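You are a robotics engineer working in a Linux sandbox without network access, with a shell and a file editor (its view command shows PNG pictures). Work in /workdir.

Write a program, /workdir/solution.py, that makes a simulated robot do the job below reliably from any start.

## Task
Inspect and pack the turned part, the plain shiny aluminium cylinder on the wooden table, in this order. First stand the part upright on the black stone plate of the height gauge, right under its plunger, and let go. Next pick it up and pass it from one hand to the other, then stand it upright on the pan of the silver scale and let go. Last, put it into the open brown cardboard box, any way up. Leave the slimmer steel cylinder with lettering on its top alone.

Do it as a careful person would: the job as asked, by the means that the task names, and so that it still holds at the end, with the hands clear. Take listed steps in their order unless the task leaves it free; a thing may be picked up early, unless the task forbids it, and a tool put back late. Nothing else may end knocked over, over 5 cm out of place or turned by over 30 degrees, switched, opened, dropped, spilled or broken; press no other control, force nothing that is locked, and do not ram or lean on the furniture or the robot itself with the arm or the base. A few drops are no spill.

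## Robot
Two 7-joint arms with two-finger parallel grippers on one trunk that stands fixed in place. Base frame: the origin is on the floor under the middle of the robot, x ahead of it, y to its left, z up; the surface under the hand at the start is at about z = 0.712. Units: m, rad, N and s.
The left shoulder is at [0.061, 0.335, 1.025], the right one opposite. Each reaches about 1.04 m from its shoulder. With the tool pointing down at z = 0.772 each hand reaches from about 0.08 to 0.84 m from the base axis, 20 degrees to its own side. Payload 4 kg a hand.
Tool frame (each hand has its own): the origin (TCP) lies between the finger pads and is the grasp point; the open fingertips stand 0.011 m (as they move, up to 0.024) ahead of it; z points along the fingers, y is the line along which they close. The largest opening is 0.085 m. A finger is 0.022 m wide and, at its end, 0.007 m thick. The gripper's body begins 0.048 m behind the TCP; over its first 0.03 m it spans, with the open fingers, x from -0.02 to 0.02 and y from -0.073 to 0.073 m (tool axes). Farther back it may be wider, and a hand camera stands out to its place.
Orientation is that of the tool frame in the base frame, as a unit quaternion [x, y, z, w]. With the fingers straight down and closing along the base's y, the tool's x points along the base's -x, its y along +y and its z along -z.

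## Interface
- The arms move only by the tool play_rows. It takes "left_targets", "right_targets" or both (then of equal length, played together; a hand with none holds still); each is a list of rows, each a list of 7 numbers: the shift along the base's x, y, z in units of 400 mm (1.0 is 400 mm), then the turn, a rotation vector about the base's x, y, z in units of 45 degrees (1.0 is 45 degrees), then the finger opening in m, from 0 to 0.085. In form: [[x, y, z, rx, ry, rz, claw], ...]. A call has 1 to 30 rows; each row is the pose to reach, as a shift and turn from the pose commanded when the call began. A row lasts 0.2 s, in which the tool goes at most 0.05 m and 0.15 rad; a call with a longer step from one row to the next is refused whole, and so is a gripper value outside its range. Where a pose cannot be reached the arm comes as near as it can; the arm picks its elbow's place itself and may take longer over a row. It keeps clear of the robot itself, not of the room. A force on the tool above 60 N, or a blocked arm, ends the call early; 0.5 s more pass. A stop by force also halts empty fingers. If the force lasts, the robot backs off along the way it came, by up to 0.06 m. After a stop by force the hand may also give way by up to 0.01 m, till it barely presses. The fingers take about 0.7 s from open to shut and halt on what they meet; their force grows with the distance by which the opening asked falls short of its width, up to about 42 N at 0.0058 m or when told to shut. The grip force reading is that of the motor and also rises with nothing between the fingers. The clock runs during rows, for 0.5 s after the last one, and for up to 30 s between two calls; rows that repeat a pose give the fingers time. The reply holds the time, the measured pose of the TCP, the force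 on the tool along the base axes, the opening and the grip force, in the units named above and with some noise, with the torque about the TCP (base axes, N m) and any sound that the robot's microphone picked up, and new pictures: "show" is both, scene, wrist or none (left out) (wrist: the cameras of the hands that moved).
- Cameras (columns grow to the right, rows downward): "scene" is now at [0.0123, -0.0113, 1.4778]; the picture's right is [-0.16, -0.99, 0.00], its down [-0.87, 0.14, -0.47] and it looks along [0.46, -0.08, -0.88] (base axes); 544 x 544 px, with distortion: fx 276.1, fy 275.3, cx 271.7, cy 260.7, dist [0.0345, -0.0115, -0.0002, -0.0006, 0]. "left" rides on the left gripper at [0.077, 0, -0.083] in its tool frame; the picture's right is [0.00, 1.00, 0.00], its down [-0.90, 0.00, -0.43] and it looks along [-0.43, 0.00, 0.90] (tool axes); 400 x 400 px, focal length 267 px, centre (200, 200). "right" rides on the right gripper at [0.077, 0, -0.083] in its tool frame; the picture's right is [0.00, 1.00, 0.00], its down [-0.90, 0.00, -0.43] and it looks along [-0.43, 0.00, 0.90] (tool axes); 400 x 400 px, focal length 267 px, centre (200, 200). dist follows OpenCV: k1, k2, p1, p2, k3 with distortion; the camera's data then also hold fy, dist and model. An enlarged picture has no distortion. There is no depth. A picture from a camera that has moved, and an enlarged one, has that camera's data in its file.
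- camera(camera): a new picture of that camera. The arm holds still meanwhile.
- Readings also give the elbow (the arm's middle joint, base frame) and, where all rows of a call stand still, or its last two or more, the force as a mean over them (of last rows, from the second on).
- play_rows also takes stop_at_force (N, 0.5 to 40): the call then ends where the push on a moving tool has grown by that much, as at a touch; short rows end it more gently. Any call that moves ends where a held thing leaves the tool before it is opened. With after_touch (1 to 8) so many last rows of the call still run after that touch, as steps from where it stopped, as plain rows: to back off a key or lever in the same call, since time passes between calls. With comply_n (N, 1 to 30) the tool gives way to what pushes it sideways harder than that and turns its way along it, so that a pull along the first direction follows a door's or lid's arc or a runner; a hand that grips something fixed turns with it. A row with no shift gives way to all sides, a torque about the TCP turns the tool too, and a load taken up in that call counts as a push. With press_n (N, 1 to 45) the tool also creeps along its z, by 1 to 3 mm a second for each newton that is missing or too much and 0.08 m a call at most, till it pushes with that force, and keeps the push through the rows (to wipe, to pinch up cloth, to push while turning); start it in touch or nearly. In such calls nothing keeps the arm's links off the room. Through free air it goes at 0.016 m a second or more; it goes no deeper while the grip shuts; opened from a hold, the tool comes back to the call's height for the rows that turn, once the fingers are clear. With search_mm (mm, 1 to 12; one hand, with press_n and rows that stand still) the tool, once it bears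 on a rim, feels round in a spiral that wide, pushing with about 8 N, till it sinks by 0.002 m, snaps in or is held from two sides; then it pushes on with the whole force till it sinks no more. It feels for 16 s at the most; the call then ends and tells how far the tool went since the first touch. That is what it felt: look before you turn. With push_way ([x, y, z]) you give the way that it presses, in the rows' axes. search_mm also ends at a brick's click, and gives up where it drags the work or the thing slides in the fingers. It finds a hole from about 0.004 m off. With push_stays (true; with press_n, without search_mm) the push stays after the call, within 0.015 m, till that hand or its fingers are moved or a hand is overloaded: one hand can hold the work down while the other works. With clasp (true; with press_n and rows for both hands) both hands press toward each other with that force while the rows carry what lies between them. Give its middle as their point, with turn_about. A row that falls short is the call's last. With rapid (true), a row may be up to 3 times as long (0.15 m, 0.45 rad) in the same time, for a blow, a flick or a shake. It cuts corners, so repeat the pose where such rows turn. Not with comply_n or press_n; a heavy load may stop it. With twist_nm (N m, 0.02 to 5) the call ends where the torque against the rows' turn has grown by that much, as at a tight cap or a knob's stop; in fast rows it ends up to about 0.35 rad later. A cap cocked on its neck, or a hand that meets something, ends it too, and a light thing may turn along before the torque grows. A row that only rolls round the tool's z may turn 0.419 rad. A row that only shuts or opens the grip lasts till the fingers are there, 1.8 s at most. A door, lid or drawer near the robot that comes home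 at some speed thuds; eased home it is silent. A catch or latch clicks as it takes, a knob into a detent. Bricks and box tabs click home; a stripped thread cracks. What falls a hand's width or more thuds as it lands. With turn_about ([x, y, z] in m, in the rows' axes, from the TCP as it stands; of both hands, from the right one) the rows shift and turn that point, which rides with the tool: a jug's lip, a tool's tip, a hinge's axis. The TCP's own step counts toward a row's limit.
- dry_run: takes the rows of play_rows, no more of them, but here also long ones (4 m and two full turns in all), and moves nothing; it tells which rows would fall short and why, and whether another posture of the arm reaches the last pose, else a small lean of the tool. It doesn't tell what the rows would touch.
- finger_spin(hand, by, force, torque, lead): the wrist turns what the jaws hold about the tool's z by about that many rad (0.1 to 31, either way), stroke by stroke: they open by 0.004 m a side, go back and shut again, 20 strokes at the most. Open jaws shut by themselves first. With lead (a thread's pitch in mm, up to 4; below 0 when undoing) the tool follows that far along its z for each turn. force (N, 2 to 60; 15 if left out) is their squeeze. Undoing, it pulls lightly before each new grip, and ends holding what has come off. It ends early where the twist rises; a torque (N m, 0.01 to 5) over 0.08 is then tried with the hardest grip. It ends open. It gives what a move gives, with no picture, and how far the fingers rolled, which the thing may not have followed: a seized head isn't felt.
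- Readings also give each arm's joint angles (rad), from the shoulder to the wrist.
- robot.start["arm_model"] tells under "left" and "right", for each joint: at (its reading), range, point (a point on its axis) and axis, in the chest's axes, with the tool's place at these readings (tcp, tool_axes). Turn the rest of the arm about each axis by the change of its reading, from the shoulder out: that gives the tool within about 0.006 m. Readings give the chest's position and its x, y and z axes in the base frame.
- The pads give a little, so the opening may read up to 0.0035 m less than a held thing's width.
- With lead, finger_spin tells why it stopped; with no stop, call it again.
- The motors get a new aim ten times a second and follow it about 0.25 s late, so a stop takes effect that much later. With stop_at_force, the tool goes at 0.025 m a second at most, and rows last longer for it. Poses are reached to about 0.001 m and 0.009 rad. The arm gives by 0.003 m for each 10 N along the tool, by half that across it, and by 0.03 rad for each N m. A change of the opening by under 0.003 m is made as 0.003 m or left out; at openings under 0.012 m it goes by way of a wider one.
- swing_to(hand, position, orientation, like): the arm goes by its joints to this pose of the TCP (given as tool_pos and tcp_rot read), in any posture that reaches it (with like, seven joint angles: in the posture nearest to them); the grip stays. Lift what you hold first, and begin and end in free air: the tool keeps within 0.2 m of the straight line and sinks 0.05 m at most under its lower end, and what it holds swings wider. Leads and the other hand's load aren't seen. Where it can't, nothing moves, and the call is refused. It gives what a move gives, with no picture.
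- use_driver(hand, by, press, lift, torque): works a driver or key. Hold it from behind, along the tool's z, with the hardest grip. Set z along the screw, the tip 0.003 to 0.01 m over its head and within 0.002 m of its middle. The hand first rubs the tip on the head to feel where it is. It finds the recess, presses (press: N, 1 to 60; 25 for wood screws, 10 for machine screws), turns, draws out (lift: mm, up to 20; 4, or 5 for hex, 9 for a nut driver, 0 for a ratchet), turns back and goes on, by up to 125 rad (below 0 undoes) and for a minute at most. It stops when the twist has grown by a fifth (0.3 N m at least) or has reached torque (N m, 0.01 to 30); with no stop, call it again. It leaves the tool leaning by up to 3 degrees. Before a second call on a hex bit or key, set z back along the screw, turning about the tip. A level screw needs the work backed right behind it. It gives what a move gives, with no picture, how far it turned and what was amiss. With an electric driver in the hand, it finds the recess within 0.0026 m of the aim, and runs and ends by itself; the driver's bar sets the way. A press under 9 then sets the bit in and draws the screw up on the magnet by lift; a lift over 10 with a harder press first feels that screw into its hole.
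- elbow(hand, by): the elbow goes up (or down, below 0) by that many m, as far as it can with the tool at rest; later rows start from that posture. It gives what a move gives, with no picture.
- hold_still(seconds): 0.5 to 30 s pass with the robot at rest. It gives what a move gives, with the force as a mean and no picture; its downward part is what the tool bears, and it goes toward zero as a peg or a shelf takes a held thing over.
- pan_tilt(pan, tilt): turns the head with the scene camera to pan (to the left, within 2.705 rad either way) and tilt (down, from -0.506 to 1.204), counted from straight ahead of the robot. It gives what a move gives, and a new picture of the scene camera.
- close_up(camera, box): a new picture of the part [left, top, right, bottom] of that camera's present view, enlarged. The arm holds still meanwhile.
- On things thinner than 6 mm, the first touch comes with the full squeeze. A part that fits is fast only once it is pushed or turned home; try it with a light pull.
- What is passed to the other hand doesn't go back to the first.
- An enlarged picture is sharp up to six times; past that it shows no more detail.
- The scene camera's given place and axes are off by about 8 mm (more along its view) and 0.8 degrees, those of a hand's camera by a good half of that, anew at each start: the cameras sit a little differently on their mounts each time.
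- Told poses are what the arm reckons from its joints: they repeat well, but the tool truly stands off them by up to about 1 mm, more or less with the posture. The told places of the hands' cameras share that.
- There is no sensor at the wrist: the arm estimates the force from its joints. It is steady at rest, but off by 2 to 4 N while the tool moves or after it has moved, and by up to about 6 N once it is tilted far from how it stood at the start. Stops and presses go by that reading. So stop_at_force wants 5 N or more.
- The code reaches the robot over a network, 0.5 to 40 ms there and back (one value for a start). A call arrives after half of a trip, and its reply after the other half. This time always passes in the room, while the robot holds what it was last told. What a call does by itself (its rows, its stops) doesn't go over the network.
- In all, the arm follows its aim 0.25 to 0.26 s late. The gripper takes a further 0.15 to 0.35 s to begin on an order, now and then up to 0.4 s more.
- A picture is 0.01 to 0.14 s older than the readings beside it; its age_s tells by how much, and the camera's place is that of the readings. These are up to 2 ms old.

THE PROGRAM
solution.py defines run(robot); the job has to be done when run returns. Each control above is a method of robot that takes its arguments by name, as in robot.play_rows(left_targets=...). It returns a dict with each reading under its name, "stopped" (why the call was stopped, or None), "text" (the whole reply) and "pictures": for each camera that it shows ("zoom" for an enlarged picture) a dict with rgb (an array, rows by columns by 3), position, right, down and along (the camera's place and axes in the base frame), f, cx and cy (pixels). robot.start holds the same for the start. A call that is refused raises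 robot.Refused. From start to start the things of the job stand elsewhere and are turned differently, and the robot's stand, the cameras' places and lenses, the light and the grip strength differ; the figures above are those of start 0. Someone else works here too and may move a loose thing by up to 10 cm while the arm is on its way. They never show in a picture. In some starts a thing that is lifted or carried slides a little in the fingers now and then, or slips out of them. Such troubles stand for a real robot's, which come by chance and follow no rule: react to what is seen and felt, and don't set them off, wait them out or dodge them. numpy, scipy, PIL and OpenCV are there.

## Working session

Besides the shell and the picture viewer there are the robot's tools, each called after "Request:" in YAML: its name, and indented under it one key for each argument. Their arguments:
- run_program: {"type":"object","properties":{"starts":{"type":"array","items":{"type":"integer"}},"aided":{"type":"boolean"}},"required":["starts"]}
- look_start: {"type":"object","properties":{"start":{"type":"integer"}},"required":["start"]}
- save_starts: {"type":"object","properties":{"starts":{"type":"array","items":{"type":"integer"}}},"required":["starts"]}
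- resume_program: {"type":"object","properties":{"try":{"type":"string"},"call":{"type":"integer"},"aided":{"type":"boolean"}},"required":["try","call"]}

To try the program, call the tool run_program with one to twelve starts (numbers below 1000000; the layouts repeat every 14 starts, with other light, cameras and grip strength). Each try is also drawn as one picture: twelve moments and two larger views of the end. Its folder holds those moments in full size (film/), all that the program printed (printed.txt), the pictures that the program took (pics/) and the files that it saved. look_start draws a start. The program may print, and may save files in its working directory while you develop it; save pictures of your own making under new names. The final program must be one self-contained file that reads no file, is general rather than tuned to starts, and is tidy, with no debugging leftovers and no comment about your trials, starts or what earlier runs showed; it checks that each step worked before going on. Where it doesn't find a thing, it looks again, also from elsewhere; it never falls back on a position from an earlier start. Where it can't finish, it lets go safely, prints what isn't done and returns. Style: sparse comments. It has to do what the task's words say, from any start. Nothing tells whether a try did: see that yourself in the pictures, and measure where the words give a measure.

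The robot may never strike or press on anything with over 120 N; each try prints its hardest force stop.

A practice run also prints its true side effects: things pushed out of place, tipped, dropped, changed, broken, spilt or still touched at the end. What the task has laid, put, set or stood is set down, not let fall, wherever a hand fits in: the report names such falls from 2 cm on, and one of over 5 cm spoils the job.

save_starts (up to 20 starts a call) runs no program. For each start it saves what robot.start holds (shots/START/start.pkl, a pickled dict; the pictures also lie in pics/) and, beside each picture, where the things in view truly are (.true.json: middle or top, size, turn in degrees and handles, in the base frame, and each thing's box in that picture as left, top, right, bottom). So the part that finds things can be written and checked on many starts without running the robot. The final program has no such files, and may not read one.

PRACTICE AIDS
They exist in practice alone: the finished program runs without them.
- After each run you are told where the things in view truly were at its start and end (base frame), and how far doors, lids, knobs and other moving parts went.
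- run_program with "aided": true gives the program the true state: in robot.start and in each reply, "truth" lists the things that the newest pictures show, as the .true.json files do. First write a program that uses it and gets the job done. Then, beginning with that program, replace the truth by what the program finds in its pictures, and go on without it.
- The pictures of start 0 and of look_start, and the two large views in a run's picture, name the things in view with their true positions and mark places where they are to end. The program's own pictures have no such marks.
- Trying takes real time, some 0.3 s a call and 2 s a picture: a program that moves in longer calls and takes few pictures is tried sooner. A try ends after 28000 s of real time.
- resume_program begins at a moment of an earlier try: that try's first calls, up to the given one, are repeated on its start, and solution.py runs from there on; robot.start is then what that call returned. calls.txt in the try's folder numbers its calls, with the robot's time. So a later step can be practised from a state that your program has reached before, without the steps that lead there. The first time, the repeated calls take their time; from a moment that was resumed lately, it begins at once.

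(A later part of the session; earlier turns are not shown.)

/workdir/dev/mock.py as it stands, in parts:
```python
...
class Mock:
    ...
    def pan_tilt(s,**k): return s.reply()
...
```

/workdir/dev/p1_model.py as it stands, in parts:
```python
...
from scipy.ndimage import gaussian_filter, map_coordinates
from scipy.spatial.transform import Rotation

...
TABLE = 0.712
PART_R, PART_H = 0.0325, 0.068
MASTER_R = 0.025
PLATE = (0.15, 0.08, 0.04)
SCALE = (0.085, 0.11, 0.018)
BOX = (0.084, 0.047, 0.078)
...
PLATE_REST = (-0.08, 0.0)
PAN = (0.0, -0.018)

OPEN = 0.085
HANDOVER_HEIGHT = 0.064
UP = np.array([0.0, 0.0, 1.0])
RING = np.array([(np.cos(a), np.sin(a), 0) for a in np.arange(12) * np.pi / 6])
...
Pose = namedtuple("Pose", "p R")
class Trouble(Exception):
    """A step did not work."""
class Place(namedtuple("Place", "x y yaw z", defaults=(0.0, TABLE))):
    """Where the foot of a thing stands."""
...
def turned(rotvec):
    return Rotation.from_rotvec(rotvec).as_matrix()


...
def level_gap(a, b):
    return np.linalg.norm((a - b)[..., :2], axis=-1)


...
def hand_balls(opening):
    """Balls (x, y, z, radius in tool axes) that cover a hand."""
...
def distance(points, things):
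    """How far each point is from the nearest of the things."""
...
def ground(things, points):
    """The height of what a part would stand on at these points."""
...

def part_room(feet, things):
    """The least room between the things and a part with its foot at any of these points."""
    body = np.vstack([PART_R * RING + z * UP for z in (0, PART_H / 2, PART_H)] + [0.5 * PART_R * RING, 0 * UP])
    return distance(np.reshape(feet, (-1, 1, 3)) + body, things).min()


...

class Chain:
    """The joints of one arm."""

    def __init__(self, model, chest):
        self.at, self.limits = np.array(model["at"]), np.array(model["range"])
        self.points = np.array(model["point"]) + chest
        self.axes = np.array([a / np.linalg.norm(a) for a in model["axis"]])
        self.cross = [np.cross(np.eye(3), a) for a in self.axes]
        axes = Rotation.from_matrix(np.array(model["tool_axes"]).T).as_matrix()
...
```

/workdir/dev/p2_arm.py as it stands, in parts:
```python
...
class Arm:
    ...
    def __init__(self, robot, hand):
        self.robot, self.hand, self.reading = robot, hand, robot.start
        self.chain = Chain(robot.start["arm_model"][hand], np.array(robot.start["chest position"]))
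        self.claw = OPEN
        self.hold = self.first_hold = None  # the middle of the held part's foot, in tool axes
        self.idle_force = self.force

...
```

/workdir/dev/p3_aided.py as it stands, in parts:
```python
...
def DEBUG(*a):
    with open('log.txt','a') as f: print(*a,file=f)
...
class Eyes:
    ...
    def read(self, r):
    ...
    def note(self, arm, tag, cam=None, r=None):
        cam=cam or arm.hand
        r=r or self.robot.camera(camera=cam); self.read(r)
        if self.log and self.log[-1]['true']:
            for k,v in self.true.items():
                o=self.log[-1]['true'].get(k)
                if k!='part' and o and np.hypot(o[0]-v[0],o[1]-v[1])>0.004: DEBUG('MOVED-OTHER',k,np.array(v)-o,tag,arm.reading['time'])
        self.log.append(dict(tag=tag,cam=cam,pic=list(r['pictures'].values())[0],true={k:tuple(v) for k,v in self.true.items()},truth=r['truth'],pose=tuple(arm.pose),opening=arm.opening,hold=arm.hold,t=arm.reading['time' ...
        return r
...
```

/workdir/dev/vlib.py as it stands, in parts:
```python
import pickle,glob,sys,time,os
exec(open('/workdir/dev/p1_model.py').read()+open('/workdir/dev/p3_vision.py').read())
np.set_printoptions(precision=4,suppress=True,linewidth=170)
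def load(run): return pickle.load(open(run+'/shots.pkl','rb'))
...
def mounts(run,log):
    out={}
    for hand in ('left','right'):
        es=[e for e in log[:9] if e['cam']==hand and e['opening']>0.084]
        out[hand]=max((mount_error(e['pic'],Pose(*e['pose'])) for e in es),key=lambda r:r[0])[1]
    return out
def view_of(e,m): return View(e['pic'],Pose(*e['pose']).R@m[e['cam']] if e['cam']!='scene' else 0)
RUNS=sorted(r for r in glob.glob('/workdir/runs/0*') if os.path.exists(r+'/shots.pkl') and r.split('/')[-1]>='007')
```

View /workdir/tmp/a.png

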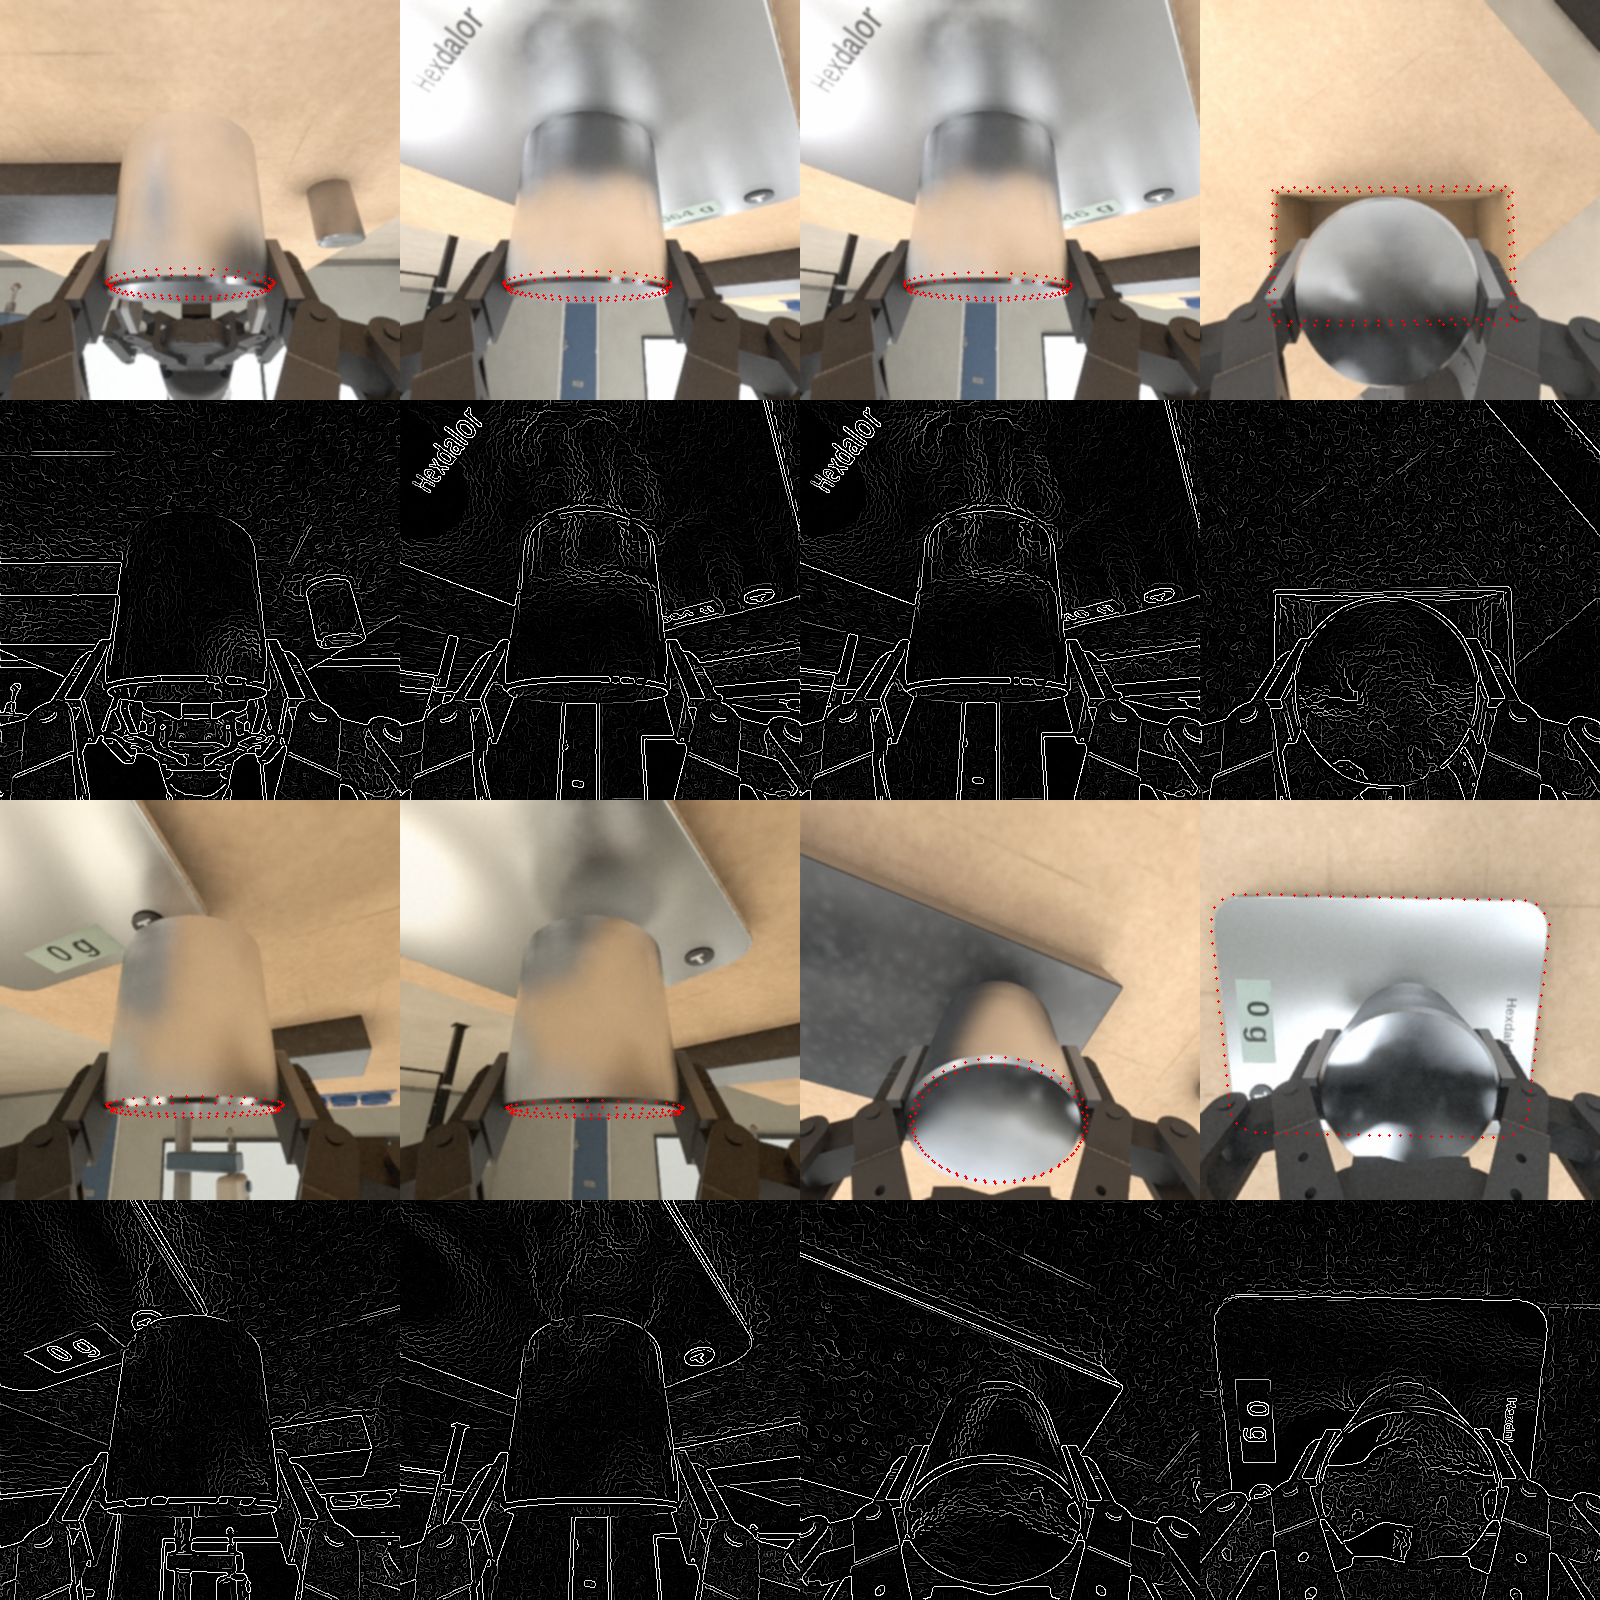

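```bash
cd /workdir; cp -r dev tmp/dev_v2; cat > dev/p3_vision.py <<'E'


def traced(corners, count, end=0):
    """Points along a line, each with its direction and, on an upper or lower rim, the ways of its two faces."""
    corners = np.array(corners, float)
    along = np.r_[0, np.cumsum(np.linalg.norm(np.diff(corners, axis=0), axis=1))]
    at = (np.arange(count) + 0.5) / count * along[-1]
    a, b = (np.column_stack([np.interp(at + by, along, c) for c in corners.T]) for by in (-1e-4, 1e-4))
    return np.stack([(a + b) / 2, b - a, np.cross(b - a, UP), np.tile(end * UP, (count, 1))], axis=1)


def rim(a, b, r, z, count):
    """The edge of a level rectangle with rounded corners."""
    corners = [(x * (a - r) + r * np.cos(angle), y * (b - r) + r * np.sin(angle), z)
               for i, (x, y) in enumerate(((1, 1), (-1, 1), (-1, -1), (1, -1)))
               for angle in np.linspace(i, i + 1, 40) * np.pi / 2]
    return traced(corners + corners[:1], count, 1 if z else -1)


def circle(r, z, count=48):
    return rim(r, r, r, z, count)


def pad_edges():
    """The edges of the open finger pads, in tool axes."""
    x, inner, outer, root, tip = 0.011, 0.0426, 0.049, -0.0267, 0.0105
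    lines = [((side, y, root), (side, y, tip - 0.006), 9) for side, y in ((x, outer), (x, inner + 0.0012), (-x, inner))]
    lines += [((side, inner + 0.001, z), (side, outer - 0.001, z), 3)
              for side, z in ((x - 0.002, tip - 0.001), (x, root), (-x, root))]
    lines += [((-0.006, inner, tip), (0.006, inner, tip), 5)]
    pad = np.concatenate([traced([a, b], count) for a, b, count in lines])
    return np.concatenate([pad, pad * [1, -1, 1]])


PART_TOP = np.concatenate([circle(PART_R - CHAMFER, PART_H), circle(PART_R, PART_H - CHAMFER)])
OUTLINES = {
    "part": PART_TOP,
    "whole": np.concatenate([PART_TOP, circle(PART_R, 0)]),
    "master": circle(MASTER_R - 0.0005, PART_H),
    "gauge": np.concatenate([rim(*PLATE[:2], 0, z, 72) for z in (PLATE[2], 0)]),
    "scale": rim(*SCALE[:2], 0.02, SCALE[2], 96),
    "box": np.concatenate([rim(BOX[0] - wall, BOX[1] - wall, 0, BOX[2], 60) for wall in (0, 0.003)]),
    "pads": pad_edges(),
}


def outline(name, eyes):
    """Edge points of a thing, their directions and which of them show, for eyes given in its own axes."""
    if name == "lying":
        tip, foot = turned([0, np.pi / 2, 0]), np.array([-PART_H / 2, 0, PART_R])
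        points, ways, shows = outline("whole", (eyes - foot) @ tip)
        return points @ tip.T + foot, ways @ tip.T, shows
    points, ways, *faces = np.moveaxis(OUTLINES[name], 1, 0)
    shows = np.any([eyes @ face.T >= (points * face).sum(-1) for face in faces], axis=0)
    if name != "whole":
        return points, ways, shows
    ratio = PART_R / np.maximum(np.hypot(eyes[:, :1], eyes[:, 1:2]), PART_R)
    angles = np.arctan2(eyes[:, 1:2], eyes[:, :1]) + np.arccos(ratio) * np.repeat([-1, 1], 18)
    flanks = Place(0, 0, angles, 0).at(PART_R, 0, np.tile(np.linspace(0.05, 0.95, 18), 2) * PART_H)
    return (np.hstack([np.tile(points, (len(eyes), 1, 1)), flanks]), np.vstack([ways, np.tile(2e-4 * UP, (36, 1))]),
            np.hstack([shows, np.tile(ratio < 1, 36)]))


def grid(middle, spans, steps):
    """Places (x, y, yaw, z) within the spans round a place."""
    ranges = [at + (np.arange(-round(span / step), round(span / step) + 1) * step if step else np.zeros(1))
              for at, span, step in zip(middle, spans, steps)]
    return np.stack(np.meshgrid(*ranges, indexing="ij"), -1).reshape(-1, 4)


def feet_of(places):
    return places[:, [0, 1, 3]]


class View:
    """A picture, and the search for known outlines among its edges."""

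    def __init__(self, picture, shift=0.0):
        self.rgb = cv2.GaussianBlur(picture["rgb"].astype(np.float32), (0, 0), 0.9)
        self.eye = np.array(picture["position"]) + shift
        self.axes = np.array([picture[way] for way in ("right", "down", "along")])
        self.f, self.centre = picture["f"], complex(picture["cx"] - 0.5, picture["cy"] - 0.5)
        # Edges are complex numbers with twice their angle, so that it does not matter which side is brighter.
        tone = np.sqrt(self.rgb + 10)
        doubled = ((cv2.Sobel(tone, -1, 1, 0) + 1j * cv2.Sobel(tone, -1, 0, 1)) ** 2).sum(-1)
        strength, across = np.abs(doubled), np.exp(0.5j * np.angle(doubled))
        v, u = np.indices(strength.shape)
        beside = [map_coordinates(strength, [v + s * across.imag, u + s * across.real], order=1) for s in (-1, 1)]
        self.edges = -doubled * (strength >= np.maximum(*beside)) / (strength + 12 * np.median(strength) + 0.2)
        self.blurred = {}

    def project(self, points):
        q = (points - self.eye) @ self.axes.T
        return self.centre + self.f * (q[..., 0] + 1j * q[..., 1]) / np.maximum(q[..., 2], 1e-3)

    def within(self, pixels, margin=-2):
        v, u = (np.array(self.edges.shape) - 1) / 2
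        return (np.abs(pixels.real - u) < u + margin) & (np.abs(pixels.imag - v) < v + margin)

    def greenness(self, points):
        pixels = self.project(points)
        red, green, blue = (map_coordinates(channel, [pixels.imag, pixels.real], order=1, mode="nearest")
                            for channel in np.moveaxis(self.rgb, -1, 0))
        return np.mean((2 * green - red - blue) / (red + green + blue + 1))

    def match(self, name, places, blur, every=1):
        """For each place, the share of the outline that lies on edges running its way."""
        if blur not in self.blurred:
            self.blurred[blur] = gaussian_filter(self.edges, blur) * 2.5 * blur
        place = Place(*places.T[..., None])
        points, ways, shows = outline(name, Place(0, 0, -places[:, 2], 0).at(*(self.eye - feet_of(places)).T))
        points, ways, shows = points[..., ::every, :], ways[::every], shows[:, ::every]
        a, b = (self.project(place.at(*np.moveaxis(p, -1, 0))) for p in (points, points + ways))
        seen = shows & self.within(a)
        found = map_coordinates(self.blurred[blur], [a.imag[seen], a.real[seen]], order=1)
        along = np.zeros(seen.shape)
        along[seen] = np.minimum(1, (found * np.exp(-2j * np.angle((b - a)[seen]))).real)
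        return along.sum(1) / np.maximum(seen.sum(1), 0.7 * shows.sum(1) + 1)

    def search(self, name, places, steps, count=8):
        """Refine the best of some places that lie the given steps apart. Returns (match, place), best first."""
        top = 0 if name == "pads" else PART_H * UP
        places = places[self.within(self.project(feet_of(places) + top), 60)]
        if not len(places):
            return []
        steps = np.array(steps)
        blur = max(2.0, 0.8 * steps[0] * self.f / np.median(np.linalg.norm(feet_of(places) + top - self.eye, axis=1)))
        scores = np.concatenate([self.match(name, places[i:i + 4000], blur, 3) for i in range(0, len(places), 4000)])
        best = []
        while len(best) < count and scores.max() > -1:
            best.append(places[scores.argmax()])
            scores[(np.abs(places - best[-1]) <= 2.5 * steps).all(1)] = -1
        best = np.array(best)
        moves = np.array(list(product(*[(0, -step, step) if step else (0,) for step in steps])))
        while blur > 0.5:
            moves, blur = moves / 2, blur / 2
            for _ in range(6):
                near = best[:, None] + moves
                scores = self.match(name, near.reshape(-1, 4), max(blur, 1.0)).reshape(len(best), -1)
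                best = near[np.arange(len(best)), scores.argmax(1)]
                if not scores.argmax(1).any():
                    break
        return sorted(zip(scores.max(1), (Place(*place) for place in best)), reverse=True)


def mount_error(picture, pose):
    """How far a hand's camera sits from its told place, in tool axes, judged by where the open pads show."""
    in_tool = {way: picture[way] @ pose.R for way in ("right", "down", "along")}
    view = View({**picture, **in_tool, "position": (picture["position"] - pose.p) @ pose.R})
    steps = (0.0015, 0.0015, 0.01, 0.002)
    score, pads = view.search("pads", grid((0, 0, 0, 0), (0.018, 0.018, 0, 0.02), steps), steps)[0]
    return score, -pads.p


class Eyes:
    """Keeps the places of the things up to date."""

    STEPS = {"gauge": (0.01, 0.01, 0.1, 0), "scale": (0.01, 0.01, 0.13, 0), "box": (0.008, 0.008, 0.13, 0),
             "master": (0.004, 0.004, 0, 0), "part": (0.004, 0.004, 0, 0), "lying": (0.006, 0.006, 0.2, 0)}

    def __init__(self, robot):
        self.robot, self.things, self.ruled_out = robot, {}, []
        self.mounts = dict.fromkeys(("left", "right"), (0.0, np.zeros(3)))

    def overview(self):
        """Enlarged views of the table from the head."""
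        picture = self.robot.pan_tilt(pan=0.0, tilt=0.9)["pictures"]["scene"]
        middle, f = np.tile([picture["cx"], picture["cy"]], 2), picture["f"]
        boxes = [np.clip(middle + f * np.array([u - 0.43, -0.45, u + 0.43, 0.41]), 0, len(picture["rgb"]) - 1)
                 for u in (-0.4, 0, 0.4)]
        return [View(self.robot.close_up(camera="scene", box=box.astype(int).tolist())["pictures"]["zoom"]) for box in boxes]

    def view(self, arm):
        picture = self.robot.camera(camera=arm.hand)["pictures"][arm.hand]
        if arm.opening > OPEN - 0.001 and self.mounts[arm.hand][0] < 0.8:
            self.mounts[arm.hand] = max(self.mounts[arm.hand], mount_error(picture, arm.pose), key=lambda fit: fit[0])
        return View(picture, arm.pose.R @ self.mounts[arm.hand][1])

    def best(self, views, name, places):
        """The best match for a thing among some places, and its place."""
        if name in PART_NAMES:
            places[:, 3] = ground(self.things, feet_of(places))
        return max((found for view in views for found in view.search(name, places, self.STEPS[name])), default=(0, None))

    def survey(self, views):
        """Find roughly where everything stands."""
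        self.things.clear()
        for name, turn in (("gauge", 1.0), ("scale", 1.6), ("box", 1.6), ("master", 0)):
            places = self.open_places(name, turn)
            score, place = self.best(views, name, places[distance(feet_of(places), self.things) > 0.015])
            if score < 0.35:
                raise Trouble("the %s is not in sight" % name)
            self.things[name] = place
        found = []
        for name, turn in zip(PART_NAMES, (0, 1.6)):
            places = self.open_places(name, turn)
            feet = feet_of(places)
            likely = (beyond(self.things, feet) < 0.2) & (level_gap(feet, self.things["master"].p) > 0.04)
            found.append((*self.best(views, name, places[likely]), name))
            if found[0][0] > 0.55:
                break
        score, place, name = max(found, key=lambda f: f[0])
        DEBUG("survey", [(round(f[0], 2), np.array(f[1]), f[2]) for f in found])
        if score < 0.3:
            raise Trouble("the part is not in sight")
        self.things[name] = place

    def open_places(self, name, turn):
        places = grid(Place(0.62, 0), (0.44, 0.66, turn, 0), self.STEPS[name])
        for other, place in self.ruled_out:
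            if other == name:
                places = places[level_gap(feet_of(places), place.p) > 0.03]
        return places

    def measure(self, view, name):
        """Find a thing near its last place in a close view. Returns its place, or None."""
        turn = {"gauge": 0.3, "scale": 0.4, "box": 0.5, "lying": np.pi}.get(name, 0)
        score, place = self.best([view], name, grid(self.things[name], (0.13, 0.13, turn, 0), self.STEPS[name]))
        DEBUG("measure", name, round(score, 2), np.array(place))
        if score < 0.34:
            return None
        self.things[name] = place
        return place

    def turn_scale(self, view):
        """Tell the scale's ends apart by its green display."""
        scale = self.things["scale"]
        x, y = np.meshgrid(np.linspace(-0.03, 0.03, 13), np.linspace(0.075, 0.095, 5))
        if view.greenness(scale.at(x, y, SCALE[2])) < view.greenness(scale.at(x, -y, SCALE[2])):
            self.things["scale"] = scale._replace(yaw=scale.yaw + np.pi)

    def has_moved(self, view, name):
        """Whether a thing that the hand partly hides clearly stands elsewhere now."""
        here, _ = self.best([view], name, np.array([self.things[name]]))
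        score, place = self.best([view], name, grid(self.things[name], (0.12, 0.12, 0.4, 0), self.STEPS[name]))
        DEBUG("has moved", name, round(here, 2), round(score, 2), place and place.p - self.things[name].p)
        return score > max(0.3, here + 0.1)

    def measure_hold(self, arm):
        """Find how the part sits in the fingers. Returns whether it is there, and upright."""
        x, y, z = arm.foot
        steps = (0.002, 0.002, 0, 0.003)
        found = self.view(arm).search("whole", grid((x, y, 0, z - 0.018), (0.008, 0.008, 0, 0.03), steps), steps)
        score, place = max(found, default=(0, None))
        DEBUG("hold", arm.hand, round(score, 2), place.p - arm.foot, "at", arm.foot, "t", arm.reading["time"])
        if score > 0.3:
            arm.hold = arm.pose.R.T @ (place.p - arm.pose.p)
        return score > 0.3
E
python3 - <<'E'
s=open('/workdir/dev/p1_model.py').read()
s=s.replace("PART_R, PART_H = 0.0325, 0.068","PART_R, PART_H, CHAMFER = 0.0325, 0.068, 0.0016")
s=s.replace("PAN = (0.0, -0.018)\n","PAN = (0.0, -0.018)\nTARE_KEY = (-0.055, 0.086)\n")
s=s.replace('OPEN = 0.085\n','PART_NAMES = ("part", "lying")\nOPEN = 0.085\n')
s=s.replace("from scipy.spatial.transform","from scipy.spatial import ConvexHull\nfrom scipy.spatial.transform")
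a=s.index("def part_room("); b=s.index("class Chain:")
s=s[:a]+'''def beyond(things, points):
    """How far points lie outside the stretch between the things, which is sure to be table."""
    corners = [things[name].at(x * size[0], y * size[1])[:2] for x, y in product((-1, 1), repeat=2)
               for name, size in (("gauge", PLATE), ("scale", SCALE), ("box", BOX), ("master", (0.02, 0.02)))]
    sides = ConvexHull(corners).equations
    return np.maximum(0, (points[..., :2] @ sides[:, :2].T + sides[:, 2]).max(-1))


def part_room(feet, things):
    """The room between the things and a part with its foot at each of these points."""
    body = np.vstack([PART_R * RING + z * UP for z in (0, PART_H / 2, PART_H)] + [0.5 * PART_R * RING, 0 * UP])
    return distance(feet[..., None, :] + body, things).min(-1)


def hand_room(poses, things, opening, lifts=0.0):
    """The room between a hand at each of the poses and the things or the table."""
    balls = hand_balls(opening)
    points = np.array([pose.p + balls[:, :3] @ pose.R.T for pose in poses]) + np.asarray(lifts)[..., None, None] * UP
    return (np.minimum(distance(points, things), points[..., 2] - TABLE) - balls[:, 3]).min(-1)


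def clearance(poses, things, opening=OPEN):
    return hand_room(poses, things, opening).min()


'''+s[b:]
open('/workdir/dev/p1_model.py','w').write(s)
E
sed -i "s|^exec(open('/workdir/dev/p1_model.py')|DEBUG=lambda *a: None\n&|" dev/vlib.py
cat > tmp/t.py <<'E'
exec(open('dev/vlib.py').read())
g=np.random.default_rng(0); res=[]; k=int(sys.argv[1])
for run in RUNS[k::2]:
    log=load(run); m=mounts(run,log)
    for i,e in enumerate(log):
        if e['tag']!='hold': continue
        T={k:Place(*v) for k,v in e['true'].items()}; v=view_of(e,m); t=time.time()
        pose=Pose(*e['pose']); f=pose.p+pose.R@e['hold']; steps=(0.002,0.002,0,0.003); pl=grid((f[0],f[1],0,f[2]-0.018),(0.008,0.008,0,0.03),steps)
        s,p=v.search('whole',pl,steps)[0]; d=p.p-T['part'].p
        res.append((s,*np.abs(d),time.time()-t))
        if np.linalg.norm(d)>0.004 or s<0.4: print(run[-11:],i,round(s,2),d,'true slide',T['part'].p-f)
print(np.percentile(res,[0,5,50,95,100],axis=0))
E
export OMP_NUM_THREADS=1; (timeout 570 python3 tmp/t.py 0 > tmp/m1.txt & timeout 570 python3 tmp/t.py 1 > tmp/m2.txt; wait); cat tmp/m1.txt tmp/m2.txt
```

```text
/008_start5 28 0.39 [-0.0005  0.0016 -0.0009] true slide [ 0.0005 -0.0011  0.0024]
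009_start19 39 0.4 [0.001  0.0013 0.0009] true slide [ 0.     -0.0006 -0.0002]
009_start19 40 0.35 [0.0014 0.0017 0.0017] true slide [-0.0009 -0.0004 -0.0009]
009_start19 41 0.34 [0.0008 0.0009 0.0012] true slide [0.0007 0.0001 0.0003]
009_start19 43 0.39 [0.0019 0.0005 0.0012] true slide [-0.0001  0.0007 -0.0001]
[[0.3415 0.     0.     0.     0.0551]
 [0.4456 0.     0.     0.0001 0.0624]
 [0.586  0.0005 0.0005 0.0006 0.085 ]
 [0.6909 0.0019 0.0015 0.0015 0.1108]
 [0.7474 0.0026 0.0025 0.0023 0.1349]]
008_start11 13 0.19 [-0.0273  0.022  -0.0226] true slide [ 0.0208 -0.0235  0.0072]
008_start11 14 0.22 [ 0.0105 -0.012   0.0245] true slide [-0.003   0.0043 -0.0159]
009_start10 14 0.67 [-0.0014  0.0015  0.0062] true slide [-0.001   0.0041 -0.0686]
/009_start8 74 0.38 [ 0.0004 -0.0005 -0.0005] true slide [ 0.0001  0.     -0.0002]
/009_start8 75 0.36 [ 0.0005 -0.0011 -0.0003] true slide [-0.     -0.0002 -0.0001]
/009_start8 76 0.35 [ 0.001  -0.0014  0.0001] true slide [-0.0007  0.0009 -0.0008]
/009_start8 77 0.35 [ 0.0003 -0.0011 -0.0002] true slide [ 0.0002 -0.0009  0.0009]
/009_start8 78 0.36 [ 0.0006 -0.0018 -0.0007] true slide [-0.0001  0.0008 -0.    ]
/009_start8 79 0.39 [ 0.0005 -0.0013 -0.0008] true slide [-0.     -0.0007  0.0001]
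/009_start8 81 0.4 [ 0.0002 -0.0023 -0.0008] true slide [-0.0002  0.0005  0.0001]
[[0.1861 0.     0.     0.     0.0549]
 [0.4379 0.     0.0001 0.0001 0.0644]
 [0.5734 0.0008 0.0006 0.0006 0.0808]
 [0.6799 0.0017 0.0018 0.0016 0.1054]
 [0.7716 0.0273 0.022  0.0245 0.1333]]
```

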